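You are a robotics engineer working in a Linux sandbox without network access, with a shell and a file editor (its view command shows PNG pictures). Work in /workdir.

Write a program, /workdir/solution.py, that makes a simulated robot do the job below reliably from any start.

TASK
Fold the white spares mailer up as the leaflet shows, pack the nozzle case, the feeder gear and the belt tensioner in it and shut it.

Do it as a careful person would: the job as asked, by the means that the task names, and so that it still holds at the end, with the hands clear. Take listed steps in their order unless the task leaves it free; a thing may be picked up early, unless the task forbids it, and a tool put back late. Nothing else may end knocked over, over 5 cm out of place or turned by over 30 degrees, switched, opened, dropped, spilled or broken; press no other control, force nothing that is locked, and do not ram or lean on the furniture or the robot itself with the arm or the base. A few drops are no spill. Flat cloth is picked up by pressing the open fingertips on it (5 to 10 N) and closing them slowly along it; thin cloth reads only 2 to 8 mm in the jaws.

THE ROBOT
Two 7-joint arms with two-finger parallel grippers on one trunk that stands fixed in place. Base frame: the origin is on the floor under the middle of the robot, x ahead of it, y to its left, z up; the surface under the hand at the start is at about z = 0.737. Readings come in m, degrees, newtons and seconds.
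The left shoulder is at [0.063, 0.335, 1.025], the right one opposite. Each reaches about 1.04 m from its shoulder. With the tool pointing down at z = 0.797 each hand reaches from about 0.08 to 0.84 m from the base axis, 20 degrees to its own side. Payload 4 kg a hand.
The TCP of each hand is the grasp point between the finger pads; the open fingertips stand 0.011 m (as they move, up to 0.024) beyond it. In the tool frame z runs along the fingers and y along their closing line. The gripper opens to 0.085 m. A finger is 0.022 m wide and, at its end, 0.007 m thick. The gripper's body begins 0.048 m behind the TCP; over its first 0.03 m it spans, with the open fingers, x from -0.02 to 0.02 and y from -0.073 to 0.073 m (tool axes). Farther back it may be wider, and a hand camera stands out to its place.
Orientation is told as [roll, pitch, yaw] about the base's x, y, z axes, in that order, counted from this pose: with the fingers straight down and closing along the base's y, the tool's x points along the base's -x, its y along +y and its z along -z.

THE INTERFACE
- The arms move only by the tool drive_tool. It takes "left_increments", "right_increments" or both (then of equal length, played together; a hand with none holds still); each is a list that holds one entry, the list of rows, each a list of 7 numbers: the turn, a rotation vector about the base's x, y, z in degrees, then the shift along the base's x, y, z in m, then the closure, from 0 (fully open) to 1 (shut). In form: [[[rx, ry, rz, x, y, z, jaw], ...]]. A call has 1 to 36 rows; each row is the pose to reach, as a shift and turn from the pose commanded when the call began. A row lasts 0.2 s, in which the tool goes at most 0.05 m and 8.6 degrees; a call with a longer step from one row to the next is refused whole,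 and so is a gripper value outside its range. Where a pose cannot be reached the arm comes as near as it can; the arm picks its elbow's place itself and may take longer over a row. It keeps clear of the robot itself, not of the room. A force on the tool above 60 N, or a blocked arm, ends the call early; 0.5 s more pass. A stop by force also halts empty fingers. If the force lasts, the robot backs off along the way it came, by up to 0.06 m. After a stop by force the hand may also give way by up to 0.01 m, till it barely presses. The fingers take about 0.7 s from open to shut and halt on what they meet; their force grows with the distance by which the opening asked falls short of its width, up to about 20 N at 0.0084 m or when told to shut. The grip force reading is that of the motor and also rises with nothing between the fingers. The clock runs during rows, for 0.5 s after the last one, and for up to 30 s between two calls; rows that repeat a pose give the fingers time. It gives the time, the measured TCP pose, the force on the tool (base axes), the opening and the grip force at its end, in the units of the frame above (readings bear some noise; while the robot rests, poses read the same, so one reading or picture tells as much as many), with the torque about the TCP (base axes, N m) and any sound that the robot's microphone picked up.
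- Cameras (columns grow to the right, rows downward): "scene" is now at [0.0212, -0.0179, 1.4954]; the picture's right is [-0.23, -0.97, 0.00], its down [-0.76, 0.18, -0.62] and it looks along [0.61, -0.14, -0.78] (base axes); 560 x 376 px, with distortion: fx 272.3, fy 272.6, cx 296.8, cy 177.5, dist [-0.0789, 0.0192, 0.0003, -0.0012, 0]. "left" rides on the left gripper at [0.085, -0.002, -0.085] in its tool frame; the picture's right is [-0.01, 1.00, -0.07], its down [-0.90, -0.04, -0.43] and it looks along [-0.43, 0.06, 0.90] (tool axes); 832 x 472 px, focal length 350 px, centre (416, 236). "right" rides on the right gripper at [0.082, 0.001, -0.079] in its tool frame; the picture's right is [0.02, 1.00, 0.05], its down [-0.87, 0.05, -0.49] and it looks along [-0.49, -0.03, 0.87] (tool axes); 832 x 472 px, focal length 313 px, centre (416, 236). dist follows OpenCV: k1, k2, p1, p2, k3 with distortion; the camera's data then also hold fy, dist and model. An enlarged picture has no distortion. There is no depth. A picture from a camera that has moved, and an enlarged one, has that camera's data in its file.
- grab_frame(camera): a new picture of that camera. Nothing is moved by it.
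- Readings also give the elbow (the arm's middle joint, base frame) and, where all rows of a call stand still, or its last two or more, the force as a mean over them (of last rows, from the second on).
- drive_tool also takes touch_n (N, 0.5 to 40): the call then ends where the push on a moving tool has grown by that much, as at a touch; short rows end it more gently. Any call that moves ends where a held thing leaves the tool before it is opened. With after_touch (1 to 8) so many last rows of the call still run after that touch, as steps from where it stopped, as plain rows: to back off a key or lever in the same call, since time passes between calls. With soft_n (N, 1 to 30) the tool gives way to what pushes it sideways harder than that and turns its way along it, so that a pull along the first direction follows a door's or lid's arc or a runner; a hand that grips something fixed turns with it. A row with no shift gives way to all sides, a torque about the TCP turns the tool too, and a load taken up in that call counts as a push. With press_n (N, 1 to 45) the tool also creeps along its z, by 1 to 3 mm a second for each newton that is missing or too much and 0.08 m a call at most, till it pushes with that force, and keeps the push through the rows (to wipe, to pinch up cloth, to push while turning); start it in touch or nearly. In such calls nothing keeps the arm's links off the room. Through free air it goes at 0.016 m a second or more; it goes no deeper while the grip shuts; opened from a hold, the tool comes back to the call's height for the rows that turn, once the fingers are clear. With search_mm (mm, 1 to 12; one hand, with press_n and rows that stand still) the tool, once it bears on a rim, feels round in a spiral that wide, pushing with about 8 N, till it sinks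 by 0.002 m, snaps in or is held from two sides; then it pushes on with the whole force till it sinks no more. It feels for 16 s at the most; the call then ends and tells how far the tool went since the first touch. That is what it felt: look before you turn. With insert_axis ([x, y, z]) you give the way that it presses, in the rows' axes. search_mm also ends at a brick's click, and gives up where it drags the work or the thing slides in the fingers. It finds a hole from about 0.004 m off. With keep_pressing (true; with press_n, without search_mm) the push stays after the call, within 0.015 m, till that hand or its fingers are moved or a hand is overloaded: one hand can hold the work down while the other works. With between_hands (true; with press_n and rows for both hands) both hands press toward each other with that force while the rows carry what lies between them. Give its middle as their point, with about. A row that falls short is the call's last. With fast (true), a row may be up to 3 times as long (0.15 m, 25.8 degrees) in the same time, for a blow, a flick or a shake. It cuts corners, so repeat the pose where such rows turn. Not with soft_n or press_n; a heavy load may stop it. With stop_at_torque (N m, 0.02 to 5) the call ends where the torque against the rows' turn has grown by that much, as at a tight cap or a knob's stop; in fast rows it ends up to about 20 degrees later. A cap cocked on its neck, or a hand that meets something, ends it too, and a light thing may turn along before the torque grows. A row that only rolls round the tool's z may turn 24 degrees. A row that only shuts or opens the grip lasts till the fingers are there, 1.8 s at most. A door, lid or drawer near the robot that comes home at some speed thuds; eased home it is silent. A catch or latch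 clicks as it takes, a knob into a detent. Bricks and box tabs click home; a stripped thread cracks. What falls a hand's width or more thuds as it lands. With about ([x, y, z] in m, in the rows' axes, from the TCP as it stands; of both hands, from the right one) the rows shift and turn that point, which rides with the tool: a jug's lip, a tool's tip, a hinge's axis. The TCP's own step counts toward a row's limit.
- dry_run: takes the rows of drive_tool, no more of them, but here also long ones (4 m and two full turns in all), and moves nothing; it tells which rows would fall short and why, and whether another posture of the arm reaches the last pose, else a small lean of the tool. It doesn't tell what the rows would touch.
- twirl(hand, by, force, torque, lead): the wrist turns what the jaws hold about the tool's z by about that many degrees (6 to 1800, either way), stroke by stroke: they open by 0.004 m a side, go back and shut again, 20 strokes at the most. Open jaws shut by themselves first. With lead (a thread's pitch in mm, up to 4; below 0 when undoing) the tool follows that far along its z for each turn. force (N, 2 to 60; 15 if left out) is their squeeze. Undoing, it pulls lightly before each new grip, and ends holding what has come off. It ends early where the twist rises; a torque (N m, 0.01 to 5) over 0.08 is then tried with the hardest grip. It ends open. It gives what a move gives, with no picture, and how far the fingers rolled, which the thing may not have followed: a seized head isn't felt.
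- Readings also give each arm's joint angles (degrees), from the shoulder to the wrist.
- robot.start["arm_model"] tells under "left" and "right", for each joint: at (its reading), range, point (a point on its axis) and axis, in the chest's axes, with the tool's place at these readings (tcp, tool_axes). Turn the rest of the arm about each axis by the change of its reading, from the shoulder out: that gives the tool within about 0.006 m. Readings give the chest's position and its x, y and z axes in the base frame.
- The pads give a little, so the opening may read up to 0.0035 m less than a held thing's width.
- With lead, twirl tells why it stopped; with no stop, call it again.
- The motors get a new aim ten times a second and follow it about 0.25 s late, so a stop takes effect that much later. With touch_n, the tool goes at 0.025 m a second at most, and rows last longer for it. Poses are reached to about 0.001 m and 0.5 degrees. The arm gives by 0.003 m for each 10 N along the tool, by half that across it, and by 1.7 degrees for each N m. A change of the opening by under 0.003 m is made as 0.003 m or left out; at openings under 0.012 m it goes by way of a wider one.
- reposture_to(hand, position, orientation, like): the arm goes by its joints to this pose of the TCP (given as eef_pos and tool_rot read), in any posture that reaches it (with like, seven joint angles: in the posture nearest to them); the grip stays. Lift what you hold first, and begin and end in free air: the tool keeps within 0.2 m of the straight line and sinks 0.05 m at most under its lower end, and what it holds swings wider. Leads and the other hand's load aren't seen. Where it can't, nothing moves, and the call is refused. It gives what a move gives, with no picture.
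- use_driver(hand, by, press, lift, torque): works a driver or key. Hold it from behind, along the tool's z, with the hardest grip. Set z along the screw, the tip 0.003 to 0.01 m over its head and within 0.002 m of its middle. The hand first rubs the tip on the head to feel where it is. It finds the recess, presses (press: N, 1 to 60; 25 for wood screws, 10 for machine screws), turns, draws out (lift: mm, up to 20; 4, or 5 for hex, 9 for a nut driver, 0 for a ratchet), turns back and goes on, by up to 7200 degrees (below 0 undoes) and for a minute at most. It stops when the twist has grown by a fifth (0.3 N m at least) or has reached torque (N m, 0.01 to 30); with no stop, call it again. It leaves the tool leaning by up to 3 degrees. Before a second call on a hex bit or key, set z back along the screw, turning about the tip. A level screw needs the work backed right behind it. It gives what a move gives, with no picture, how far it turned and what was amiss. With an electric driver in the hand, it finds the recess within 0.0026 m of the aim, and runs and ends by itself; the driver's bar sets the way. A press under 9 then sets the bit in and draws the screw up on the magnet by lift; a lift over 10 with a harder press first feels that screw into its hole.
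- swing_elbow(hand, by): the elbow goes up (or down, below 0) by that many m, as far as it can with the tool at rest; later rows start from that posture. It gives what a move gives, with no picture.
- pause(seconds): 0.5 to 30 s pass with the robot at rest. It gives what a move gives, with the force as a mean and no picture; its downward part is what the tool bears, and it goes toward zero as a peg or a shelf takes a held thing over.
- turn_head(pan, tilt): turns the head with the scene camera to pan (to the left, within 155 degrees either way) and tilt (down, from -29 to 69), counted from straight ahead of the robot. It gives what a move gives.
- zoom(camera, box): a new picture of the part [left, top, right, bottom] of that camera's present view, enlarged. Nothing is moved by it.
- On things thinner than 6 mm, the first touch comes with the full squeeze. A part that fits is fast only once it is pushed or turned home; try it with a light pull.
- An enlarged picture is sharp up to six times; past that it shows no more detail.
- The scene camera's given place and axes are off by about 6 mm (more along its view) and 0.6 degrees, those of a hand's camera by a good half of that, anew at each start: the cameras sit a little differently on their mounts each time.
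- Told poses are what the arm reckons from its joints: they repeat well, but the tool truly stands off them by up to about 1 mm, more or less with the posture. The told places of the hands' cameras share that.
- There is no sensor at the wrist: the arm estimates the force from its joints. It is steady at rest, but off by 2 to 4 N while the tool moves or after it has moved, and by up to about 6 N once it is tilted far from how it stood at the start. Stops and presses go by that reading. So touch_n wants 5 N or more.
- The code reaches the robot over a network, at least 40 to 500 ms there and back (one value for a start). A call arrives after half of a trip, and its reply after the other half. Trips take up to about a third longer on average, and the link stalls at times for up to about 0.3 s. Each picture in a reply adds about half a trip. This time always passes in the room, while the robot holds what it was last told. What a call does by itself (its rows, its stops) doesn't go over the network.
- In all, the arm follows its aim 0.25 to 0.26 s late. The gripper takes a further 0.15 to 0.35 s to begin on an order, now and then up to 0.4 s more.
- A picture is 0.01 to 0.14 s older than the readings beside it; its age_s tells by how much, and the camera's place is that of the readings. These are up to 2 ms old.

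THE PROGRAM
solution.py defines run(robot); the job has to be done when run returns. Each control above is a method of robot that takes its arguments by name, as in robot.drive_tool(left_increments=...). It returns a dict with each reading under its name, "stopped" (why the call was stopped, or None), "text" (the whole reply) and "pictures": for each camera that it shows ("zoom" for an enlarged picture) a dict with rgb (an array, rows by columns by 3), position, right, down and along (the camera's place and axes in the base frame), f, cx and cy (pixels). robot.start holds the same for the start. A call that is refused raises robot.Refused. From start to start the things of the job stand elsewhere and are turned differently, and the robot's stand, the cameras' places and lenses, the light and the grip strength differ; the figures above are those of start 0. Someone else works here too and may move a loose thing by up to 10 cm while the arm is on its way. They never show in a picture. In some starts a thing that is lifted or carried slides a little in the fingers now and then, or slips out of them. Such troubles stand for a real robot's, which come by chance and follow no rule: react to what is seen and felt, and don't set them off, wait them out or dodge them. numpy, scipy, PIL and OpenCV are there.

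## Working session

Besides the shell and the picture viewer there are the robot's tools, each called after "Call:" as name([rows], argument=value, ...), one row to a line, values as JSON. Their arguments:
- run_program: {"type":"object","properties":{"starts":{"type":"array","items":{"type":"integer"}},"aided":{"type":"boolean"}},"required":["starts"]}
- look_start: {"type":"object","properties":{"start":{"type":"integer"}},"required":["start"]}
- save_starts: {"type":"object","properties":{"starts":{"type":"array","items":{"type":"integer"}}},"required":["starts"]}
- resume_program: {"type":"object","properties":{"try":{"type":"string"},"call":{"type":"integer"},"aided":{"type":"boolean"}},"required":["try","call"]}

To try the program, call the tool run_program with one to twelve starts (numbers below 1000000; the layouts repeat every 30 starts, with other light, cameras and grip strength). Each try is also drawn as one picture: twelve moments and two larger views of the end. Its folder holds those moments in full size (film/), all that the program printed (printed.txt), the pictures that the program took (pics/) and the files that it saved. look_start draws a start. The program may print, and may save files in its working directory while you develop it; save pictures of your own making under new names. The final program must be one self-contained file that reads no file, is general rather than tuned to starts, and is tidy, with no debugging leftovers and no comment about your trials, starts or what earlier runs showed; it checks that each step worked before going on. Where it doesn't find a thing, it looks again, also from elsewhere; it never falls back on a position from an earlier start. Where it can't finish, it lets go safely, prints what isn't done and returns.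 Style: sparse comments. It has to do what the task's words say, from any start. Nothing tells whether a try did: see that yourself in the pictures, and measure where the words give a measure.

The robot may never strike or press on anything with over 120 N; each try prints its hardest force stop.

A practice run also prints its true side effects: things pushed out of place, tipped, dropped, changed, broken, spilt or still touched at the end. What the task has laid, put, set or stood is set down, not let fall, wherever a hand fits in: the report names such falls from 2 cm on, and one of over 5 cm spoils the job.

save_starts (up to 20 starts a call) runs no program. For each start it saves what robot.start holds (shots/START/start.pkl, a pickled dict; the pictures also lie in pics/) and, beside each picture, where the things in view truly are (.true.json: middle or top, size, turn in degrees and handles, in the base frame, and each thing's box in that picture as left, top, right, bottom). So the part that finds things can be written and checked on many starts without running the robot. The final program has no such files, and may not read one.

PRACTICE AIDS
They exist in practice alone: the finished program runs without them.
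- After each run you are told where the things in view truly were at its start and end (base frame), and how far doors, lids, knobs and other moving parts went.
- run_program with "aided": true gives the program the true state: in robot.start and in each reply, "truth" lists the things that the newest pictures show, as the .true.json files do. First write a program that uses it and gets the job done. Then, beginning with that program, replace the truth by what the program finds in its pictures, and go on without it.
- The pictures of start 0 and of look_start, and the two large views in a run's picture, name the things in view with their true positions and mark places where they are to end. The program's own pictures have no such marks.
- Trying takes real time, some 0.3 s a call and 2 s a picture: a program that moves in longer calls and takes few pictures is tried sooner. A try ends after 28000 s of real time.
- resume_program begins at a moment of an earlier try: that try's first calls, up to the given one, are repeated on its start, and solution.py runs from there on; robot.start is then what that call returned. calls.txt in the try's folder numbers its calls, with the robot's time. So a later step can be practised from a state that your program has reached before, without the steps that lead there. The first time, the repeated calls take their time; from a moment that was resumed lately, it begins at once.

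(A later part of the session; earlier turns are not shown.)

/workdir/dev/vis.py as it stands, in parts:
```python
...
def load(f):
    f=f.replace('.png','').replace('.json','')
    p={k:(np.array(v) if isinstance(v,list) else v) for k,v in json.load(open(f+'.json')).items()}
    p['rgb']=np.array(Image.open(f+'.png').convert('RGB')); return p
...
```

```bash
cd /workdir && cat src/a_geom.py src/c_see.py
```

```text
"""Fold the spares mailer, pack the three spares in it and shut it.

Lengths are in mm and angles in degrees. In the mailer's frame the origin lies on the table under
the middle of its floor, x runs to its right side wall and y to its lid.
"""
import itertools

import cv2
import numpy as np
from scipy.spatial.transform import Rotation

RIGHT, LEFT = 1, -1
NAME = {RIGHT: "right", LEFT: "left"}
UP = np.array([0.0, 0.0, 1.0])


class Trouble(Exception):
    """A step did not go as planned."""


def cs(angle):
    return np.cos(np.radians(angle)), np.sin(np.radians(angle))


def wrap(angle, low=-180):
    return (angle - low) % 360 + low


def unit(v):
    v = np.asarray(v, float)
    return v / np.maximum(np.linalg.norm(v, axis=-1, keepdims=True), 1e-9)


def rotation(vector):
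    return Rotation.from_rotvec(np.radians(vector)).as_matrix()


def rotvec(matrix):
    return np.degrees(Rotation.from_matrix(matrix).as_rotvec())


def ramp(x, *knots):
    """Gives a function that interpolates, at x, the values that it is handed for the knots."""
    return lambda *values: np.interp(x, knots, values)


class Frame:
    """A frame on the table; unturned, its y points away from the robot."""

    def __init__(self, x, y, z, turn=0.0):
        self.origin, self.turn = np.array([x, y, z], float), turn
        self.axes = rotation(UP * (turn - 90))

    def to_base(self, p):
        return np.asarray(p, float) @ self.axes.T + self.origin

    def from_base(self, p):
        return (np.asarray(p, float) - self.origin) @ self.axes


# ---------------------------------------------------------------- the mailer's cut

HALF_CARD = 1.5
PLACE = ("x", "y", "z", "turn")


def rectangle(x0, x1, y0, y1):
    return [(x0, y0), (x1, y0), (x1, y1), (x0, y1)]


def cut_pattern():
    """For each panel: parent, a point on its crease, the way away from the crease, outline."""
    tuck = [(77, 219), (77, 260), (71, 275), (55, 281.5)]
    ear = [(90, 54.5), (132, 54.5), (136, 58.5), (136, 101.5), (112, 116), (90, 117.5)]
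    inner = [(169, -48.6), (234.4, -45.5), (234.4, 45.5), (169, 48.6)]
    wing = [(82.3, 123), (110, 137), (130, 157), (141, 178), (141, 191.5), (82.3, 212.5)]
    panels = {
        "floor": (None, (0, 0), (0, 0), rectangle(-93, 93, -51.5, 51.5)),
        "front wall": ("floor", (0, -51.5), (0, -1), rectangle(-90, 90, -119.5, -51.5)),
        "back wall": ("floor", (0, 51.5), (0, 1), rectangle(-90, 90, 51.5, 120.5)),
        "lid": ("back wall", (0, 120.5), (0, 1), rectangle(-82.3, 82.3, 120.5, 219)),
        "tuck": ("lid", (0, 219), (0, 1), tuck + [(-x, y) for x, y in tuck[::-1]]),
    }
    for h, side in NAME.items():
        for name, parent, crease, outline, flip in (
                ("front ear", "front wall", 90, ear, -1),
                ("back ear", "back wall", 90, ear, 1),
                ("outer", "floor", 93, rectangle(93, 162, -52.5, 52.5), 1),
                ("top", side + " outer", 162, rectangle(162, 169, -50, 50), 1),
                ("inner", side + " top", 169, inner, 1),
                ("wing", "lid", 82.3, wing, 1)):
            outline = [(h * x, flip * y) for x, y in outline][::h * flip]
            panels[f"{side} {name}"] = (parent, (h * crease, 0), (h, 0), outline)
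    return panels


PANELS = cut_pattern()


def panel_poses(angles):
    """Rotations and shifts that take the panels from the flat cut to the folded mailer."""
    poses = {None: (np.eye(3), UP * HALF_CARD)}
    folds = rotation([np.array([y, -x, 0]) * angles[name] for name, (_, _, (x, y), _) in PANELS.items()])
    for fold, (name, (parent, crease, _, _)) in zip(folds, PANELS.items()):
        pivot = np.array([*crease, 0.0])
        turn, shift = poses[parent]
        poses[name] = turn @ fold, shift + turn @ (pivot - fold @ pivot)
    return tuple(np.array([poses[name][i] for name in PANELS]) for i in (0, 1))


def panel_solids():
    """The planes that bound each panel (normal, offset, whether cut), and points along its edges."""
    outlines = [np.array(panel[3], np.float32) for panel in PANELS.values()]
    planes, marks = np.zeros((len(PANELS), 10, 5)), []
    planes[:], planes[:, -1] = (0, 0, 1, HALF_CARD, 0), (0, 0, -1, HALF_CARD, 0)
    for i, outline in enumerate(outlines):
        for j, (a, b) in enumerate(zip(outline, np.roll(outline, -1, 0))):
            along, count = unit(b - a), int(np.linalg.norm(b - a) / 8)
            out = np.array([along[1], -along[0]])
            cut = all(cv2.pointPolygonTest(other, (a + b + out) / 2, False) < 0 for other in outlines)
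            planes[i, j] = *out, 0, out @ a, cut
            marks += [(i, *(a + (b - a) * (k + 0.5) / count), z, *along, 0)
                      for k in range(count) for z in (-HALF_CARD, HALF_CARD)]
    marks = np.array(marks)
    return planes, marks[:, 0].astype(int), marks[:, 1:4], marks[:, 4:]


PLANES, MARK_PANEL, MARKS, MARK_ALONG = panel_solids()


class Shape:
    """The mailer in the base frame, for a state that holds its place and its creases' angles."""

    def __init__(self, state):
        frame = Frame(*(state[key] for key in PLACE))
        turns, shifts = panel_poses(state)
        self.turns, self.shifts = frame.axes @ turns, frame.to_base(shifts)
        self.marks = np.einsum("nij,nj->ni", self.turns[MARK_PANEL], MARKS) + self.shifts[MARK_PANEL]
        self.along = np.einsum("nij,nj->ni", self.turns[MARK_PANEL], MARK_ALONG)

    def looks_white(self, eye, points):
        """Whether the rays from the eye through the points first meet a face of the card."""
        rays = (points - eye).reshape(-1, 3).T.astype(np.float32)
        nearest, white = np.full(rays.shape[1], np.inf), np.zeros(rays.shape[1], bool)
        for planes, turn, shift in zip(PLANES, self.turns, self.shifts):
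            normals = (planes[:, :3] @ turn.T).astype(np.float32)
            slope = normals @ rays + 1e-9
            depth = (planes[:, 3] - normals @ (eye - shift)).astype(np.float32)[:, None] / slope
            entries = np.where(slope < 0, depth, 0)
            entry = entries.max(0)
            met = (entry < np.where(slope > 0, depth, np.inf).min(0)) & (entry < nearest)
            nearest[met], white[met] = entry[met], planes[entries[:, met].argmax(0), 4] == 0
        return white.reshape(points.shape[:-1])


# ---------------------------------------------------------------- seeing

CAMERAS = ("scene", "left", "right")
CAMERA_SPREADS = (7, 7, 12, 0.6, 0.6, 0.6, 2.5, 2.5)  # shift and turn on its mount, shift of its arm
SPARES = ("nozzle case", "belt tensioner", "feeder gear")
SPARE_HEIGHT = 16


def grid(frame, half_x, half_y, pitch, z=0):
    xs, ys = (np.arange(-(half // pitch), half // pitch + 1) * pitch for half in (half_x, half_y))
    return frame.to_base(np.stack(np.broadcast_arrays(xs, ys[:, None], z), -1))


class View:
    """A picture with its camera, whose told place is corrected by the figures in a state."""

    def __init__(self, camera, picture, bodies, state):
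        self.camera, self.bodies, self.state = camera, bodies, state
        self.rgb = cv2.GaussianBlur(np.asarray(picture["rgb"], np.float32), (0, 0), 0.7)
        self.whiteness = self.rgb.min(axis=2)
        self.told_eye = np.array(picture["position"]) * 1000
        self.told_axes = np.array([picture[key] for key in ("right", "down", "along")])
        self.focal = np.array([picture["f"], picture.get("fy") or picture["f"]])
        self.centre = np.array([picture["cx"], picture["cy"]]) - 0.5
        self.distortion = np.zeros(5) if picture.get("dist") is None else picture["dist"]

    def mount(self, state=None):
        fix = np.array([(state or self.state)[self.camera, i] for i in range(8)])
        return self.told_eye + fix[:3] @ self.told_axes + (*fix[6:], 0), rotation(fix[3:6]) @ self.told_axes

    def in_camera(self, points, state=None):
        eye, axes = self.mount(state)
        return (points - eye) @ axes.T

    def pixels(self, points):
        x, y, z = np.moveaxis(self.in_camera(points), -1, 0)
        x, y = np.clip([x, y] / np.maximum(z, 1e-3), -1.6, 1.6)
        (k1, k2, p1, p2, k3), r = self.distortion, x * x + y * y
        gain = 1 + r * (k1 + r * (k2 + r * k3)) + 2 * (p1 * y + p2 * x)
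        return np.stack([x * gain + p2 * r, y * gain + p1 * r], -1) * self.focal + self.centre

    def read(self, image, points):
        return cv2.remap(image, self.pixels(points).astype(np.float32), None, cv2.INTER_LINEAR,
                         borderMode=cv2.BORDER_REPLICATE)

    def shows(self, points):
        """Whether the points lie in the picture and clear of the arms."""
        pixels, eye = self.pixels(points), self.mount()[0]
        inside = ((pixels > 3) & (pixels < np.array(self.whiteness.shape[::-1]) - 4)).all(-1)
        middles = self.bodies[:, :3] - eye
        tangents = (middles ** 2).sum(1) - self.bodies[:, 3] ** 2
        hidden = unit(points - eye) @ middles[tangents > 0].T > np.sqrt(tangents[tangents > 0])
        return inside & ~hidden.any(-1)

    def edges(self, shape, reach):
        """The marks at which white should meet dark, whether it does within reach, and where."""
        eye = self.mount()[0]
        index = np.flatnonzero(self.shows(shape.marks))
        across = unit(np.cross(shape.along[index], shape.marks[index] - eye))
        probes = shape.marks[index] + np.multiply.outer([-1.4, -0.3, 0.3, 1.4], across)
        sense = np.array([1, 1, -1, -1]) @ shape.looks_white(eye, probes) / 2
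        clear = abs(sense) == 1
        index, across = index[clear], (across * sense[:, None])[clear]
        if not len(index):
            return index, np.zeros(0, bool), np.zeros((0, 3))
        steps = np.linspace(-1, 1, 33)
        line = shape.marks[index] + np.multiply.outer(steps * reach, across)
        pixel = across * np.linalg.norm(shape.marks[index] - eye, axis=1)[:, None] / self.focal[0]
        light, dark = self.read(self.whiteness, line - pixel), self.read(self.whiteness, line + pixel)
        best = ((light - dark) * (1 - 0.1 * reach / 4 * steps ** 2)[:, None]).argmax(0), np.arange(len(index))
        found = (light[best] > 1.2 * dark[best] + 4) & (abs(steps[best[0]]) < 1)
        return index, found, line[best]


def fit(state, views, spreads, reaches, likely=()):
    """Adjusts the figures named in spreads so that the model's edges lie on those in the views."""
    keys, spread = list(spreads), np.array(list(spreads.values()), float)
    values = np.array([state[key] for key in keys], float)
    before = np.array([likely[key] if key in likely else state[key] for key in keys], float)
    for reach in reaches:
        shape, sightings = Shape(state), []
        for view in views:
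            (index, found, seen), (eye, axes) = view.edges(shape, reach), view.mount()
            planes = unit(np.cross(shape.along[index], seen - eye)) @ axes.T
            sightings.append((view, index[found], planes[found]))

        def misses(trial):
            trial = {**state, **dict(zip(keys, trial))}
            marks = Shape(trial).marks
            return np.concatenate([(view.in_camera(marks[index], trial) * planes).sum(1)
                                   for view, index, planes in sightings])

        miss = misses(values)
        slopes = np.array([misses(values + nudge) - miss for nudge in np.eye(len(keys)) * 0.01]).T / 0.01
        step = np.zeros(len(keys))
        for scale in reach * np.array([1, 0.5, 0.3, 0.2, 0.2, 0.2]):
            weighted = slopes.T / (1 + ((miss + slopes @ step) / scale) ** 2) ** 2 / (reach / 2) ** 2
            step = np.linalg.solve(weighted @ slopes + np.diag(spread ** -2),
                                   (before - values) / spread ** 2 - weighted @ miss)
        values += step
        state.update(zip(keys, values))


def agreement(state, views, reach=2, panels=PANELS):
    """How many marks of these panels are found in the views, and how many are missed."""
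    shape, counted = Shape(state), np.array([name in panels for name in PANELS])[MARK_PANEL]
    found = np.concatenate([found[counted[index]] for index, found, _ in (v.edges(shape, reach) for v in views)])
    return found.sum(), (~found).sum()


def search(state, view, turns, radius):
    """Sets the mailer's place in the state to that at which its outline matches the view best."""
    pitch, half, eye = 6, 420, view.mount()[0]
    around = Frame(state["x"], state["y"], state["z"])
    area = grid(around, radius + half, radius + half, pitch)
    plan, shown = view.read(view.whiteness, area), view.shows(area)
    near = shown & (np.linalg.norm(area - around.origin, axis=-1) < 350)
    dark, light = np.percentile(plan[near], [20, 92])
    plan = ((np.clip((plan - dark) / (light - dark + 1), 0, 1) - 0.4) * shown).astype(np.float32)
    best = -np.inf
    for turn in turns:
        white = Shape({**state, "turn": turn}).looks_white(eye, grid(around, half, half, pitch)).astype(np.float32)
        scores = cv2.matchTemplate(plan, 2 * white - cv2.dilate(white, np.ones((13, 13))), cv2.TM_CCORR)
        _, score, _, (column, row) = cv2.minMaxLoc(scores)
        if score > best:
            best, place = score, (*area[row + half // pitch, column + half // pitch, :2], turn)
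    state["x"], state["y"], state["turn"] = place


def find_table_edge(state, views):
    """A frame on the table's near edge: the line at which its colour ends in all the views."""
    area, shape = grid(Frame(state["x"] - 160, state["y"], state["z"]), 400, 300, 2)[:, ::4], Shape(state)
    turns, across, behind = np.arange(-25, 25, 0.25), state["y"] - area[0, :, 1], area[:, 0, 0] - state["x"]
    strength = np.zeros((len(turns), len(area)))
    for view in views:
        free = (view.shows(area) & ~shape.looks_white(view.mount()[0], area)).astype(np.uint8)
        free, plan = cv2.erode(free, np.ones((9, 3))) > 0, np.log(view.read(view.rgb, area) + 8)
        table = plan[free & (behind[:, None] > -60)]
        if len(table) < 200:
            continue
        plan -= np.median(table, 0)
        unlike = np.linalg.norm(plan - 0.8 * plan.mean(2, keepdims=True), axis=2).clip(0.05, 0.2)
        change = -np.gradient(unlike, axis=0) * free
        for i, turn in enumerate(turns):
            rows = np.arange(len(area))[:, None] + across * np.tan(np.radians(turn)) / 2
            line = np.stack(np.broadcast_arrays(np.arange(len(across)), rows), -1).astype(np.float32)
            strength[i] += cv2.remap(change, line, None, cv2.INTER_LINEAR).sum(1)
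    i, row = np.unravel_index((cv2.blur(strength, (3, 1)) * (abs(behind + 160) < 140)).argmax(), strength.shape)
    return Frame(*area[row, len(across) // 2], turns[i])


def card_colour(state, view):
    area = grid(Frame(state["x"], state["y"], state["z"]), 280, 280, 8)
    return np.median(view.read(view.rgb, area)[view.shows(area) & Shape(state).looks_white(view.mount()[0], area)], 0)


class Spare(Frame):
    """Where a spare lies, with x along its length."""

    def __init__(self, middle, turn, length, width):
        super().__init__(*middle, turn)
        self.length, self.width = length, width


def find_spare(name, state, view, white, edge):
    """Looks for a spare by its colour, on the table or in the mailer."""
    level, eye = state["z"], view.mount()[0]
    area = grid(Frame(*edge.to_base([0, 200, 0]), edge.turn), 620, 220, 4, SPARE_HEIGHT)
    red, green, blue = np.moveaxis(view.rgb / white, -1, 0)
    tint = {"nozzle case": np.minimum(blue - red, 3 * (green - red)),
            "feeder gear": np.minimum(blue - green, 2 * (red - green)),
            "belt tensioner": 1.4 * red - 2 * np.maximum(green, blue)}[name]
    spots = cv2.blur(view.read(tint, area).clip(0) * view.shows(area), (3, 3))
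    while spots.max() > 0.04:
        peak, spot = spots.max(), area[np.unravel_index(spots.argmax(), spots.shape)]
        spots[np.linalg.norm(area - spot, axis=-1) < 30] = 0
        near = grid(Frame(*spot), 90, 90, 1)
        mask = view.read(tint, near) > 0.25 * peak
        if name == "nozzle case" and view.camera == "scene":  # its top is mostly a white label
            card = cv2.dilate(Shape(state).looks_white(eye, near).astype(np.uint8), np.ones((13, 13)))
            mask |= (view.read(blue, near) > 0.62) & (card == 0) & (edge.from_base(near)[..., 1] > 12)
        mask = cv2.morphologyEx((mask & view.shows(near)).astype(np.uint8), cv2.MORPH_CLOSE, np.ones((7, 7)))
        labels = cv2.connectedComponents(mask)[1]
        top = cv2.convexHull(near[labels == labels[88:93, 88:93].max(), :2].astype(np.float32))
        foot = eye[:2] + (top - eye[:2]) * (eye[2] - level) / (eye[2] - level - SPARE_HEIGHT)
        size, outline = cv2.intersectConvexConvex(top, foot.astype(np.float32))
        if not 450 < size < 4000:
            continue
        middle, sides, angle = cv2.minAreaRect(outline)
        spare = Spare([*middle, level], angle + (90 if sides[0] > sides[1] else 0), max(sides), min(sides))
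        if name == "belt tensioner":  # its black wheel stands out at the end away from its grey screw
            halves = spare.to_base([[[s * d, 0, SPARE_HEIGHT] for d in range(4, 15, 2)] for s in (-1, 1)])
            toward = (7, -7)[view.read(blue / (red + 0.01), halves).sum(1).argmax()]
            spare = Spare(spare.to_base([toward, 0, 0]), spare.turn, spare.length + 14, spare.width)
        return spare
    return None


class Eyes:
    """Keeps the state: the mailer's place, its creases' angles and the cameras' corrections."""

    def __init__(self, robot, hands):
        self.robot, self.hands = robot, hands
        self.fixes = {(camera, i): spread * (1 if camera == "scene" else 0.6)
                      for camera in CAMERAS for i, spread in enumerate(CAMERA_SPREADS)}
        self.state = dict.fromkeys([*PANELS, *self.fixes], 0.0)
        self.expect_at(hands.frame)
        self.room, self.edge, self.whites = None, None, {}

    def mailer(self):
        return Frame(*(self.state[key] for key in PLACE))

    def expect_at(self, frame):
        self.state.update(zip(PLACE, (*frame.origin, frame.turn)))

    def view(self, camera):
        if camera != "scene":
            self.hands.wait(0.5)
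        view = View(camera, self.robot.grab_frame(camera=camera)["pictures"][camera], self.hands.bodies(), self.state)
        if camera == "scene":
            self.room = view
        return view

    def close_up(self, points):
        pixels, size = self.room.pixels(points), self.room.whiteness.shape[::-1]
        box = np.clip([pixels.min(0) - 10, pixels.max(0) + 10], 0, size).astype(int).ravel().tolist()
        picture = self.robot.zoom(camera="scene", box=box)["pictures"]["zoom"]
        return View("scene", picture, self.hands.bodies(), self.state)

    def whole_mailer(self):
        return self.close_up(np.vstack([Shape(self.state).marks, self.mailer().to_base([0, 50, 170])]))

    def find_blank(self, radius):
        search(self.state, self.view("scene"), np.arange(-180, 180, 6), radius)
        fit(self.state, [self.room], dict(x=20, y=20, turn=5), (16, 8, 5))
        found, missed = agreement(self.state, [self.room], 8)
        return found > max(missed, 60)

    def calibrate(self, views):
        """Corrects the cameras' places from several views of the flat blank."""
        for reaches in ((24, 16, 12), (8, 6, 4, 3, 2, 2)):
            fit(self.state, views, {"x": 30, "y": 30, "turn": 5, **self.fixes}, reaches, dict.fromkeys(self.fixes, 0))
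        if any(found < 2 * missed for found, missed in (agreement(self.state, [view]) for view in views)):
            self.state.update(dict.fromkeys(self.fixes, 0.0))
            return False
        self.hands.offset = {h: np.array([self.state[NAME[h], 6], self.state[NAME[h], 7], 0]) for h in NAME}
        self.whites = {view.camera: card_colour(self.state, view) for view in views}
        self.edge = find_table_edge(self.state, views)
        return True

    def follow(self, views, doubtful):
        state, loose = self.state, ("front wall", "back wall", *doubtful)
        square = {name: 90 * round(state[name] / 90) for name in PANELS
                  if abs(wrap(4 * state[name])) < 32 and (name not in loose or abs(state[name]) < 8)}
        spreads = dict(x=6, y=6, turn=3, **{name: 2 if name in square else 5 for name in PANELS if name != "floor"})
        fit(state, views, spreads, (10, 6), square)
        for name in doubtful:
            scores = {angle: np.dot(agreement({**state, name: angle}, views, 3.5), (1, -2)) - abs(angle - state[name]) / 6
                      for angle in [state[name], *range(0, 118, 3)]}
            state[name] = max(scores, key=scores.get)
        fit(state, views, spreads, (6, 4, 3, 2, 2), square)
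        found, missed = agreement(state, views)
        return found > max(1.3 * missed, 20)

    def look(self, *doubtful, hands=()):
        """Brings the state up to date; the creases named may stand at any angle."""
        expected, near = dict(self.state), [self.view(NAME[h]) for h in hands]
        if not self.follow([self.whole_mailer(), *near], doubtful):
            self.state.update(expected)
            search(self.state, self.view("scene"), self.state["turn"] + np.arange(-40, 41, 4), 130)
            near = [self.view(NAME[h]) for h in NAME]
            if not self.follow([self.whole_mailer(), *near], doubtful):
                self.state.update(expected)
                raise Trouble("the mailer doesn't look as it should")
        self.hands.frame = self.mailer()

    def spare(self, name, view):
        return find_spare(name, self.state, view, self.whites[view.camera], self.edge)
```

```bash
cd /workdir && dev/tr.sh 42 9 13 220; cat dev/tr.sh; cat dev/sum.py
```

```text
== 13 shut the lid
t813 let_go:1003 R 23,-53,34 w50 F-0,1,-0 | 1,-0,2 y0 t0 
t817 let_go:1004 R 250,-40,170 w0 F-0,1,-1 | 1,-0,2 y0 t0 
t818 pause view:571 | 1,-0,2 y0 t0 
t820 pause view:571 | 1,-0,2 y0 t0 
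  look t820 #40 ok 187/110 err 0.6,2.2,-0.5 rw=90(94) lw=90(93)
t823 shut:1197 L 98,-3,85 w56 F-1,-0,-0 | 2,-1,2 y0 t0  l=-1
t826 shut:1198 L 97,-4,69 w57 F-2,-4,8 | 2,-1,2 y0 t0 
t830 shut:1199 R 0,75,212 w70 F-1,1,1 | 2,-1,2 y0 t0  ['right hand out of reach, approached as far as the arm can: row 12 (row 12: joint 4 at its end (1 is at the shoulder); short by 0.003 m and 1.0 degrees)']
!! Trouble('a move ended early: out of reach')
t831 give_up:1221 R 0,75,212 w70 F-0,1,0 | 2,-1,2 y0 t0 
t832 give_up:1222 R 2,74,220 w70 F-1,1,-0 | 2,-1,2 y0 t0  ['right hand out of reach, approached as far as the arm can: row 1 (row 1: joint 4 at its end (1 is at the shoulder); short by 0.004 m and 0.0 degrees)']
t833 give_up:1221 L 97,-3,69 w56 F-2,-3,8 | 2,-1,2 y0 t0 
t837 give_up:1222 L 98,-5,261 w56 F-0,-0,-1 | 2,-1,2 y0 t0 
#!/bin/bash
# tr.sh RUN START STEP [cols]
f=$(find /workdir/runs/$(printf %03d $1)_start$2 -name trace.txt); awk -v s="$3" '/^== /{p=($2==s)} p' $f | sed -e 's/ drive / /; s/ J[-0-9,]*//g' | cut -c1-${4:-170}
#!/usr/bin/env python3
"""sum.py RUN : anomalies in the traces"""
import sys,glob,re
for f in sorted(glob.glob('/workdir/runs/%03d_*/**/trace.txt'%int(sys.argv[1]),recursive=True)):
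    step=0; out=[]; cnt={}; last=''
    for l in open(f):
        l=l.rstrip()
        if l.startswith('=='): step=int(l.split()[1]); continue
        cnt[step]=cnt.get(step,0)+(' drive ' in l)
        m=re.match(r'  (look|cal) t(\d+) #(\d+) (\w+) (\d+)/(\d+) (err|at) (\S+)(.*)',l)
        if m:
            e=[float(x) for x in m[8].split(',')]; bad=[a for a in re.findall(r'(\w+)=(-?\d+)\((-?\d+)\)',m[9]) if 7<abs(int(a[1])-int(a[2])) and int(a[2])<140 and a[0] not in('lt','li','rt','ri')]; last=m[9]
            if m[4]!='ok' or int(m[5])<1.8*int(m[6]) or bad or (m[7]=='err' and (max(abs(e[0]),abs(e[1]))>3 or abs(e[2])>1.5)): out.append('s%d#%s %s %s/%s %s %s'%(step,m[3],m[4],m[5],m[6],m[8],' '.join('%s=%s(%s)'%a for a in bad)))
        m=re.match(r'  spare (\w+) \w+ (\S+) ?(.*)',l)
        if m:
            e=re.search(r'err \[\s*(\S+)\s+(\S+?)\s*\]',l)
            if not m[3] or (e and max(abs(float(e[1])),abs(float(e[2])))>7): out.append('s%d %s %s %s'%(step,m[1],m[2],e[0] if e else 'NONE'))
        F=[max(abs(int(x)) for x in v.split(',')) for v in re.findall(r' F(-?\d+,-?\d+,-?\d+)',l)]
        if F and max(F)>(40 if step in(3,4,7,8) else 16): out.append('s%d %s F%d'%(step,l.split()[2],max(F)))
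        if 'STOP' in l and 'feel' not in l and 'fold_back' not in l: out.append('s%d %s STOP %s'%(step,l.split()[2],l.split('STOP')[1][28:60]))
        if 'HEARD' in l and not('click' in l and step in(7,8)): out.append('s%d %s %s'%(step,l.split()[2],l.split('HEARD')[1][:30]))
        if 'repos' in l and step: out.append('s%d repost'%step)
        if l.startswith('!!'): out.append('s%d %s'%(step,l[:100]))
    print(f.split('/')[3],'calls',' '.join(str(v) for v in cnt.values()),'| last',last); print('   ','; '.join(out))
```

```bash
cd /workdir && grep -A12 '^== 13' runs/042_start9/*/trace.txt runs/042_start9/trace.txt 2>/dev/null | cut -c1-150 | sed 's/^[^ ]*-t/t/' | grep -E 'shut|let_go'; for s in 0 3 9 10; do python3 - <<EOF
import pickle,glob
c=pickle.load(open(glob.glob('/workdir/runs/042_start$s/**/ck13.pkl',recursive=True)[0],'rb'))
print($s,[round(c['state'][k],1) for k in ('x','y','z','turn')],[round(v,1) for v in c['edge']])
EOF
done; grep -A30 '^== 13' $(find runs/042_start0 -name trace.txt) | cut -c1-170
```

```text
runs/042_start9/trace.txt:== 13 shut the lid
t813 drive let_go:1003 R 23,-53,34 w50 F-0,1,-0 J84,-18,47,-107 | 1,-0,2 y0 t0 
t817 drive let_go:1004 R 250,-40,170 w0 F-0,1,-1 J88,-21,63,-79 | 1,-0,2 y0 t0 
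t823 drive shut:1197 L 98,-3,85 w56 F-1,-0,-0 J82,-49,64,-70 | 2,-1,2 y0 t0  l=-1
t826 drive shut:1198 L 97,-4,69 w57 F-2,-4,8 J83,-50,62,-68 | 2,-1,2 y0 t0 
t830 drive shut:1199 R 0,75,212 w70 F-1,1,1 J4,-15,107,-119 | 2,-1,2 y0 t0  ['right hand out of reach, approached as far as 
0 [np.float64(545.1), np.float64(-4.3), np.float64(736.6), np.float64(-1.0)] [408.7, -165.1, 736.6, -9.5]
3 [np.float64(574.7), np.float64(-0.7), np.float64(745.4), np.float64(-1.1)] [478.0, 47.1, 745.4, 14.2]
9 [np.float64(596.2), np.float64(0.7), np.float64(745.2), np.float64(-1.2)] [485.2, 137.1, 745.2, 7.8]
10 [np.float64(606.7), np.float64(-0.1), np.float64(737.0), np.float64(0.1)] [470.0, -181.9, 737.0, -12.5]
== 13 shut the lid
t735 drive let_go:1003 R 20,-52,33 w50 F-0,3,-0 J94,-19,40,-107 | -2,-1,1 y-0 t0 
t737 drive let_go:1004 R 250,-41,170 w0 F-4,0,1 J100,-22,58,-75 | -2,-1,1 y-0 t0 
t739 pause view:571 | -2,-1,1 y-0 t0 
t740 pause view:571 | -2,-1,1 y-0 t0 
  look t740 #38 ok 180/104 err 1.3,1.3,-0.3 rw=91(95) lt=90(86)
t742 drive shut:1197 L 97,-4,85 w57 F-1,-0,0 J94,-50,56,-66 | 1,-1,1 y0 t0 
t746 drive shut:1198 L 97,-3,68 w57 F-1,-2,7 J95,-52,54,-64 | 2,-0,1 y0 t0 
t749 drive shut:1199 R -0,76,209 w71 F0,-0,1 J39,-8,88,-118 | 2,-0,1 y0 t0 
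t752 drive shut:1200 R 0,21,152 w40 F-1,2,5 J61,-8,73,-119 | 2,-0,1 y0 t0  l=9 t=108
t759 drive shut:1201 R -0,-19,87 w46 F-1,-2,9 J102,4,23,-140 | 2,-0,1 y0 t0  l=61 t=117
t762 drive shut:1203 R -0,-33,91 w76 F-2,3,3 J88,-3,45,-127 | 2,-0,1 y0 t0  fw=84 t=102
t764 drive shut:1204 R -0,-41,70 w75 F-1,1,4 J82,-7,53,-123 | 2,-0,1 y0 t0  l=92 t=88
t768 pause shut:1205 | 2,-0,1 y0 t0 
t770 drive shut:1206 R -0,-41,110 w75 F-1,-1,0 J80,-6,58,-123 | 2,-0,1 y0 t0 
t772 drive shut:1207 R 31,-85,53 w0 F-0,-0,0 J104,-2,32,-130 | 2,-0,1 y0 t0 
t774 drive shut:1208 R 31,-63,54 w0 F1,-3,1 J100,-1,34,-129 | 2,2,1 y1 t0  fw=89
t775 drive shut:1209 R 31,-85,54 w0 F-0,-0,-1 J104,-1,32,-131 | 2,2,1 y1 t0 
t776 drive shut:1210 L 98,-4,110 w56 F1,-0,-1 J93,-47,58,-69 | 2,2,1 y1 t0 
t780 drive shut:1212 R 250,-41,169 w0 F-5,1,1 J99,-5,55,-2 | 2,2,1 y1 t0  bw=91
t783 drive shut:1212 L 250,-40,170 w0 F1,-1,-1 J97,-26,61,20 | 2,2,1 y1 t0 
t784 pause view:571 | 2,2,1 y1 t0 
t785 pause view:571 | 2,2,1 y1 t0 
  look t785 #39 ok 347/52 err -1.3,0.3,-0.3 l=90(92) rw=90(95) lt=90(86)
```

```bash
cd /workdir && dev/tr.sh 42 10 9 190 | grep -v 'pause view' | cut -c1-190
```

```text
== 9 pack the spares
t485 let_go:1003 L 47,-54,35 w50 F-0,1,-1 | 3,-2,2 y-0 t0 
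t490 let_go:1004 L 249,-38,171 w0 F1,0,-1 | 3,-2,2 y-0 t0 
t494 stand_back:814 R 449,-270,221 w0 F-2,2,-0 L 451,-269,219 w0 F1,1,0 | 0,43,2 y0 t0 
  spare nozzle case scene#55 [652.6 341.7] 84 55x34 err [ 0.6 -4.3] -0
  look t494 #25 ok 165/23 err 1.8,-0.5,0.1
t498 pick:895 L 343,48,111 w61 F1,1,-1 | -0,-2,2 y-0 t0 
  spare nozzle case left#57 [651.4 344.8] 84 57x39 err [-0.6 -1.2] -0
t502 pick:895 L 344,46,110 w65 F2,1,-1 | -0,-2,2 y-0 t0 
t503 pick:904 L 345,46,33 w65 F1,1,-0 | -0,-2,2 y-0 t0 
t505 pick:905 L 344,46,6 w65 F2,-0,-1 | -0,-2,2 y-0 t0 
t506 pick:906 L 345,46,7 w39 F1,1,-1 | -0,-2,2 y-0 t0 
t513 stow:1133 L 249,-21,41 w39 F1,1,-1 | -0,-2,2 y-0 t0 
  look t513 #26 ok 163/24 err 1.8,-0.5,0.1
t516 stow:1138 L 14,9,95 w39 F-0,-1,0 | -0,-2,2 y-0 t0 
t517 set_down:916 L 14,9,28 w39 F0,-1,1 | -0,-2,2 y-0 t0 
t518 set_down:917 L 15,9,10 w39 F1,0,0 | -0,-2,2 y-0 t0 
t519 set_down:918 L 14,9,10 w46 F0,-0,0 | -0,-2,2 y-0 t0 
t520 set_down:919 L 15,9,45 w46 F1,1,-1 | -0,-2,2 y-0 t0 
t522 stow:1141 L -23,9,11 w0 F-0,1,-0 | -0,-2,2 y-0 t0 
t524 stow:1142 L 14,9,11 w0 F1,1,0 | -1,-2,2 y-0 t0 
t524 stow:1143 L -1,9,51 w0 F0,-0,-1 | -1,-2,2 y-0 t0 
t526 stow:1144 L -0,-0,110 w0 F1,1,0 | -1,-2,2 y-0 t0 
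  spare nozzle case left#59 [619.4  44.3] 84 58x39 err [ 4.4 -1.7] 1
t533 stow:1146 L 249,-41,170 w0 F2,2,-1 | -1,-2,2 y-0 t0 
t536 stand_back:814 R 450,-270,221 w0 F-2,0,-1 L 449,-271,220 w0 F1,0,0 | -1,43,2 y0 t0 
  spare feeder gear scene#60 [ 460.8 -467.6] 0 37x37 err [1.8 1.4] -37
  look t536 #27 ok 161/26 err 1.8,-1.1,0.1
t540 pick:895 R 467,-146,110 w64 F-1,2,0 | -1,-2,2 y-0 t0 
  spare feeder gear right#62 [ 458.1 -469.2] 90 42x40 err [-0.9 -0.2] 53
t543 pick:895 R 470,-148,111 w68 F-1,2,0 | -1,-2,2 y-0 t0 
t544 pick:904 R 469,-148,32 w68 F-1,0,1 | -1,-2,2 y-0 t0 
t546 pick:905 R 470,-149,7 w68 F0,0,1 | -1,-2,2 y-0 t0 
t547 pick:906 R 469,-148,7 w45 F-1,-1,1 | -1,-2,2 y-0 t0 
t552 stow:1133 R 250,-21,41 w45 F0,1,-1 | -1,-2,2 y-0 t0 
  look t552 #28 ok 161/26 err 1.8,-1.1,0.1
t555 stow:1138 R 12,19,95 w45 F-1,-0,-0 | -1,-2,2 y-0 t0 
t556 set_down:916 R 13,19,28 w45 F-0,-1,0 | -1,-2,2 y-0 t0 
t557 set_down:917 R 13,20,10 w45 F-0,0,1 | -1,-2,2 y-0 t0 
t559 set_down:918 R 13,20,11 w53 F-1,-1,1 | -1,-2,2 y-0 t0 
t560 set_down:919 R 12,19,46 w53 F-0,-1,-1 | -1,-2,2 y-0 t0 
t562 stow:1141 R -32,22,22 w0 F-2,-2,13 | -1,-2,2 y-0 t0 
t564 stow:1142 R 2,21,22 w0 F-4,2,13 | -1,-2,2 y-0 t0 
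t565 stow:1143 R -0,19,50 w0 F-0,1,-2 | -1,-2,2 y-0 t0  STOP stopped in row 2 (right hand): the held thing left the tool; the comma
t566 stow:1143 R -0,20,50 w0 F-0,1,-1 | -1,-2,2 y-0 t0 
t567 stow:1144 R 0,-0,110 w0 F-1,-0,-1 | -1,-2,2 y-0 t0 
  spare feeder gear right#64 [625.  -33.9] 6 41x39 err [3.  1.1] 28
t573 stow:1146 R 251,-40,170 w0 F-2,2,1 | -1,-2,2 y-0 t0 
t576 stand_back:814 R 450,-269,220 w0 F-0,-0,-1 L 450,-270,220 w0 F0,-0,-0 | -1,43,2 y0 t0 
  spare belt tensioner scene#65 [ 677.8 -419.8] 166 58x25 err [-0.2  1.2] 1
  look t576 #29 ok 166/22 err 1.8,-1.2,0.2
t580 pick:895 R 421,72,111 w51 F0,2,-0 | -1,-2,2 y-0 t0 
  spare belt tensioner right#67 [ 677.5 -420.7] 165 54x26 err [-0.5  0.3] -0
t584 pick:895 R 421,72,110 w51 F-1,1,0 | -1,-2,2 y-0 t0 
t585 pick:904 R 421,72,32 w51 F-1,1,1 | -1,-2,2 y-0 t0 
t587 pick:905 R 421,72,7 w51 F-1,0,2 | -1,-2,2 y-0 t0 
t588 pick:906 R 421,72,7 w24 F0,-0,1 | -1,-2,2 y-0 t0 
t592 stow:1133 R 250,-19,40 w24 F-1,1,-0 | -1,-2,2 y-0 t0 
  look t592 #30 ok 163/23 err 1.8,-1.2,0.1
t595 stow:1138 R 6,0,95 w24 F0,-1,-2 | -1,-2,2 y-0 t0 
t596 set_down:916 R 6,-0,28 w24 F-1,1,-1 | -1,-2,2 y-0 t0 
t597 set_down:917 R 5,2,25 w24 F3,-4,23 | -1,-2,2 y-0 t0 
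t599 set_down:918 R 2,3,21 w32 F-2,1,16 | -1,-2,2 y-0 t0 
t600 set_down:919 R 6,1,45 w31 F-1,1,-2 | -1,-2,2 y-0 t0 
t601 stow:1144 R -0,-0,111 w0 F-2,-0,-0 | -1,-2,2 y-0 t0 
  spare belt tensioner right#69 [617.1  -7.5] 90 57x27 err [12.1  0.5] -1
t607 stow:1146 R 251,-40,170 w0 F-3,-0,0 | -1,-2,2 y-0 t0 
```

```bash
cd /workdir && cat dev/geo.py; cat dev/off.py | head -60
```

```text
import numpy as np,pickle,sys,cv2
sys.path.insert(0,'/workdir/dev')
from base0 import *
from scipy.spatial import ConvexHull
def rect(x0,x1,y0,y1): return [(x0,y0),(x1,y0),(x1,y1),(x0,y1)]
PAN={'base':(None,None,None,rect(-93,93,-51.5,51.5)),
 'fw':('base',(0,-51.5),(0,-1),rect(-90,90,-119.5,-51.5)),
 'bw':('base',(0,51.5),(0,1),rect(-90,90,51.5,120.5)),
 'lid':('bw',(0,120.5),(0,1),rect(-82.3,82.3,120.5,219)),
 'tuck':('lid',(0,219),(0,1),[(-77,219),(77,219),(77,260),(71,275),(55,281.5),(-55,281.5),(-71,275),(-77,260)])}
for n,s in(('l',-1),('r',1)):
    m=lambda P,t=1:[(s*x,t*y) for x,y in P]
    E=[(90,54.5),(132,54.5),(136,58.5),(136,101.5),(112,116),(90,117.5)]
    PAN[n+'fe']=('fw',(s*90,0),(s,0),m(E,-1)); PAN[n+'be']=('bw',(s*90,0),(s,0),m(E))
    PAN[n+'ow']=('base',(s*93,0),(s,0),m(rect(93,162,-52.5,52.5))); PAN[n+'wt']=(n+'ow',(s*162,0),(s,0),m(rect(162,169,-50,50)))
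    PAN[n+'iw']=(n+'wt',(s*169,0),(s,0),m([(169,-48.6),(234.4,-45.5),(237.5,-9),(237.5,9),(234.4,45.5),(169,48.6)]))
    PAN[n+'lw']=('lid',(s*82.3,0),(s,0),m([(82.3,123),(110,137),(130,157),(141,178),(141,191.5),(82.3,212.5)]))
def poses(A):
    T={}
    for n,(p,piv,o,_) in PAN.items():
        if p is None: T[n]=(np.eye(3),np.array([0,0,1.5])); continue
        R=rot(np.cross([*o,0],[0,0,1]),A.get(n,0)); c=np.array([*piv,0.]); Rp,tp=T[p]; T[n]=(Rp@R,tp+Rp@(c-R@c))
    return T
def on(A,n,x,y,z=0): R,t=poses(A)[n]; return t+R@np.array([x,y,z],float)
def samples(P,d=4):
    P=np.array(P,np.float32); g=np.mgrid[P[:,0].min():P[:,0].max():d*1.5,P[:,1].min():P[:,1].max():d*1.5].reshape(2,-1).T
    S=[p for p in g if cv2.pointPolygonTest(P,(float(p[0]),float(p[1])),False)>0]
    for a,b in zip(P,np.roll(P,-1,0)): S+=list(np.linspace(a,b,int(np.linalg.norm(a-b)/d)+2))
    return np.c_[S,np.zeros(len(S))]
SMP={n:samples(v[3]) for n,v in PAN.items()}
def tipz(w): return 24-56.89+np.sqrt(57.15**2-(w/2-5.48)**2)
_c={}
def grip(w):
    w=round(w)
    if w in _c: return _c[w]
    t=tipz(w); h=w/2; f=w/85; G={}
    ex=lambda L,s:np.array([(sx*x,s*y,z) for x,y,z in L for sx in(-1,1)],float)
    for n,s in(('+',1),('-',-1)):
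        G['fing'+n]=ex([(11,h,t),(11,h+5,t),(11,h+12.5,t-7),(11,h+12.5,t-37),(11,h,t-38)],s)
        G['foll'+n]=ex([(11,h+7,t-7),(11,h+12.5,t-7),(14,h+30,t-46),(14,h+7,t-52)],s)
        G['link'+n]=ex([(14,h+30,t-44),(18,h+7,t-46),(14,62+13*f,-60+24*f),(14,62+8*f,-92),(19,8,-82)],s)
    G['body']=ex([(20,38,-48),(20,42,-82),(37,42,-98)],1); G['body']=np.r_[G['body'],G['body']*[1,-1,1]]
    a=np.linspace(0,6.283,13)[:-1]; cyl=lambda r,z0,z1:np.array([(r*np.cos(u),r*np.sin(u),z) for u in a for z in(z0,z1)])
    box=lambda x0,x1,y,z0,z1:np.array([(x,v,z) for x in(x0,x1) for v in(-y,y) for z in(z0,z1)],float)
    G['cyl']=cyl(39,-95,-140); G['wrist']=cyl(46,-140,-350)
    G['box']=box(-54,-30,20,-83,-120); G['cam']=box(63,100,22,-76,-118); G['vis']=box(0,78,46,-115,-170)
    out={}
    for n,P in G.items():
        H=ConvexHull(P); pts=[P]
        for sx in H.simplices:
            for i in range(3): a_,b_=P[sx[i]],P[sx[i-1]]; pts.append(np.linspace(a_,b_,int(np.linalg.norm(a_-b_)/14)+2))
        out[n]=(P,np.unique(np.round(H.equations,4),axis=0),np.unique(np.round(np.vstack(pts)),axis=0))
    _c[w]=out; return out
def ori(cam,lean=0,toward=0):
    a=np.radians(toward); c=np.radians(cam)
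    return rot([-np.sin(a),np.cos(a),0],lean)@frame([0,0,-1],[np.cos(c),np.sin(c),0])
def tcp(tip,Q,w): return np.array(tip,float)-Q[:,2]*tipz(w)
def clear(A,tip,Q,w,skip=()):
    "sorted list of (distance, part, panel)"
    T=poses(A); p=tcp(tip,Q,w); G=grip(w); out=[]
    for n,(R,t) in T.items():
        S=(SMP[n]@R.T+t-p)@Q
        for g,(P,E,_) in G.items():
            if n in skip and g[:4] in('fing',): continue
            out.append(((S@E[:,:3].T+E[:,3]).max(1).min()-1.5,g,n))
    for g,(P,E,_) in G.items():
        if not('base' in skip and g[:4]=='fing'): out.append(((P@Q.T+p)[:,2].min(),g,'table'))
    return sorted(out)
def between(a,b):
    best=(999,'','')
    for (t1,Q1,w1),(t2,Q2,w2),sw in((a,b,0),(b,a,1)):
        for g,(_,_,S) in grip(w1).items():
            S=(S@Q1.T+tcp(t1,Q1,w1)-tcp(t2,Q2,w2))@Q2
            for k,(_,E,_) in grip(w2).items():
                d=(S@E[:,:3].T+E[:,3]).max(1).min()
                if d<best[0]: best=(d,*((k,g) if sw else(g,k)))
    return best
ST=pickle.load(open('/workdir/shots/21/start.pkl','rb')); ARM={h:Arm(ST,h) for h in('left','right')}
MC=rot([0,0,1],-90)
def reach(h,tip,Q,w,x=0.62,q=None):
    q,e=ARM[h].ik(np.array([x,0,.74])+MC@tcp(tip,Q,w)/1000,MC@Q,q); return q,e*1000
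def report(tag,A,left=None,right=None,skip=(),n=3):
    s=tag
    for h,v in(('left',left),('right',right)):
        if v is None: continue
        q,e=reach(h,*v); c=clear(A,*v,skip); seen=set(); L=[]
        for d,g,p in c:
            if p not in seen: seen.add(p); L.append('%s/%s %.0f'%(g,p,d))
        s+=' | %s j4 %d j6 %d j7 %d%s: '%(h[0].upper(),q[3],q[5],q[6],' FAIL%.0f'%e if e>1 else '')+', '.join(L[:n])
    if left and right: s+=' | LR %.0f %s/%s'%between(left,right)
    print(s)
def draw(A,hands,views=((0,0),(90,0),(0,90)),sc=0.7,size=(380,300)):
    ims=[]
    for az,el in views:
        V=rot([1,0,0],el)@rot([0,0,1],-az); im=np.full((size[1],size[0],3),255,np.uint8); L=[]
        for n,(R,t) in poses(A).items(): L.append(((np.c_[PAN[n][3],np.zeros(len(PAN[n][3]))]@R.T+t)@V.T,(230,220,180)))
        for (tip,Q,w),c in zip(hands,((120,120,255),(255,120,120))):
            for g,(P,_,_) in grip(w).items(): L.append(((P@Q.T+tcp(tip,Q,w))@V.T,c))
        for P,c in sorted(L,key=lambda v:-v[0][:,1].mean()):
            u=cv2.convexHull(np.c_[size[0]/2+sc*P[:,0],size[1]*(.9 if el<45 else .6)-sc*P[:,2]].astype(np.int32)); cv2.fillConvexPoly(im,u,c); cv2.polylines(im,[u],True,(0,0,0))
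        ims.append(im)
    return np.hstack(ims)
exec(open('/workdir/dev/base1.py').read())
def hv(v,s): v=mirror(v,s); return (v[:3],att(*v[3:6]),v[6])
def rep(tag,A,r=None,l=None,**k): report(tag,A,left=None if l is None else hv(l,-1),right=None if r is None else hv(r,1),**k)
import json,pickle,sys,time,os,glob
from PIL import Image
for f in('a_geom','b_move','c_see'): exec(open(f'/workdir/src/{f}.py').read())
np.set_printoptions(suppress=True,linewidth=200,precision=2)
def state0(): return {'x':620,'y':0,'z':737,'turn':0,**{n:0 for n in PANELS},**{(c,i):0 for c in CAMERAS for i in range(6)}}
class Rb: pass
def shot(s):
    r=Rb(); r.start=pickle.load(open(f'/workdir/shots/{s}/start.pkl','rb')); H=Hands(r,Frame(500,0,737)); st=state0(); T={}
    for c in CAMERAS:
        for t in json.load(open(f'/workdir/shots/{s}/pics/000_{c}.true.json'))['things']: T[t['name'].replace('white spares mailer','').strip()]=t
    return st,{c:View(c,r.start['pictures'][c],H.bodies(),st) for c in CAMERAS},T
def overlay(v,st,reach=2,k=1):
    im=cv2.resize(v.rgb.astype(np.uint8),None,fx=k,fy=k); sh=Shape(st); i,f,seen=v.edges(sh,reach)
    for p,ok in zip(v.pixels(sh.marks[i]),f): cv2.circle(im,tuple(int(round(x*16)) for x in (p+.5)*k-.5),20,(0,255,0) if ok else(255,0,0),-1,cv2.LINE_AA,4)
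    return im
def sheet(ims,cols,out='/workdir/dev/m.png'):
    h=max(i.shape[0] for i in ims); w=max(i.shape[1] for i in ims); W=np.zeros((h*-(-len(ims)//cols),w*cols,3),np.uint8)
    for k,i in enumerate(ims): W[k//cols*h:k//cols*h+i.shape[0],k%cols*w:k%cols*w+i.shape[1]]=i
    Image.fromarray(W).save(out)
class Run:
    def __init__(s,name):
        s.d=glob.glob(f'/workdir/runs/{name}')[0]; L=pickle.load(open(glob.glob(s.d+'/**/looks.pkl',recursive=True)[0],'rb')); s.recs=L['recs']; s.views={v['n']:v for v in L['views']}
        s.pics=sorted(f for f in glob.glob(s.d+'/pics/*.png') if not os.path.basename(f).startswith('000'))[-1-max(s.views):]
    def view(s,n,st):
        f=s.pics[n]; p=json.load(open(f[:-4]+'.json')); p['rgb']=np.array(Image.open(f).convert('RGB')); v=s.views[n]
        return View(v['camera'],p,v['bodies'],st)
    def look(s,i):
        r=s.recs[i]; st=dict(r['before']); return st,[s.view(n,st) for n in r['views']],r
def eyes(st): E=Eyes.__new__(Eyes); E.state=st; return E
```

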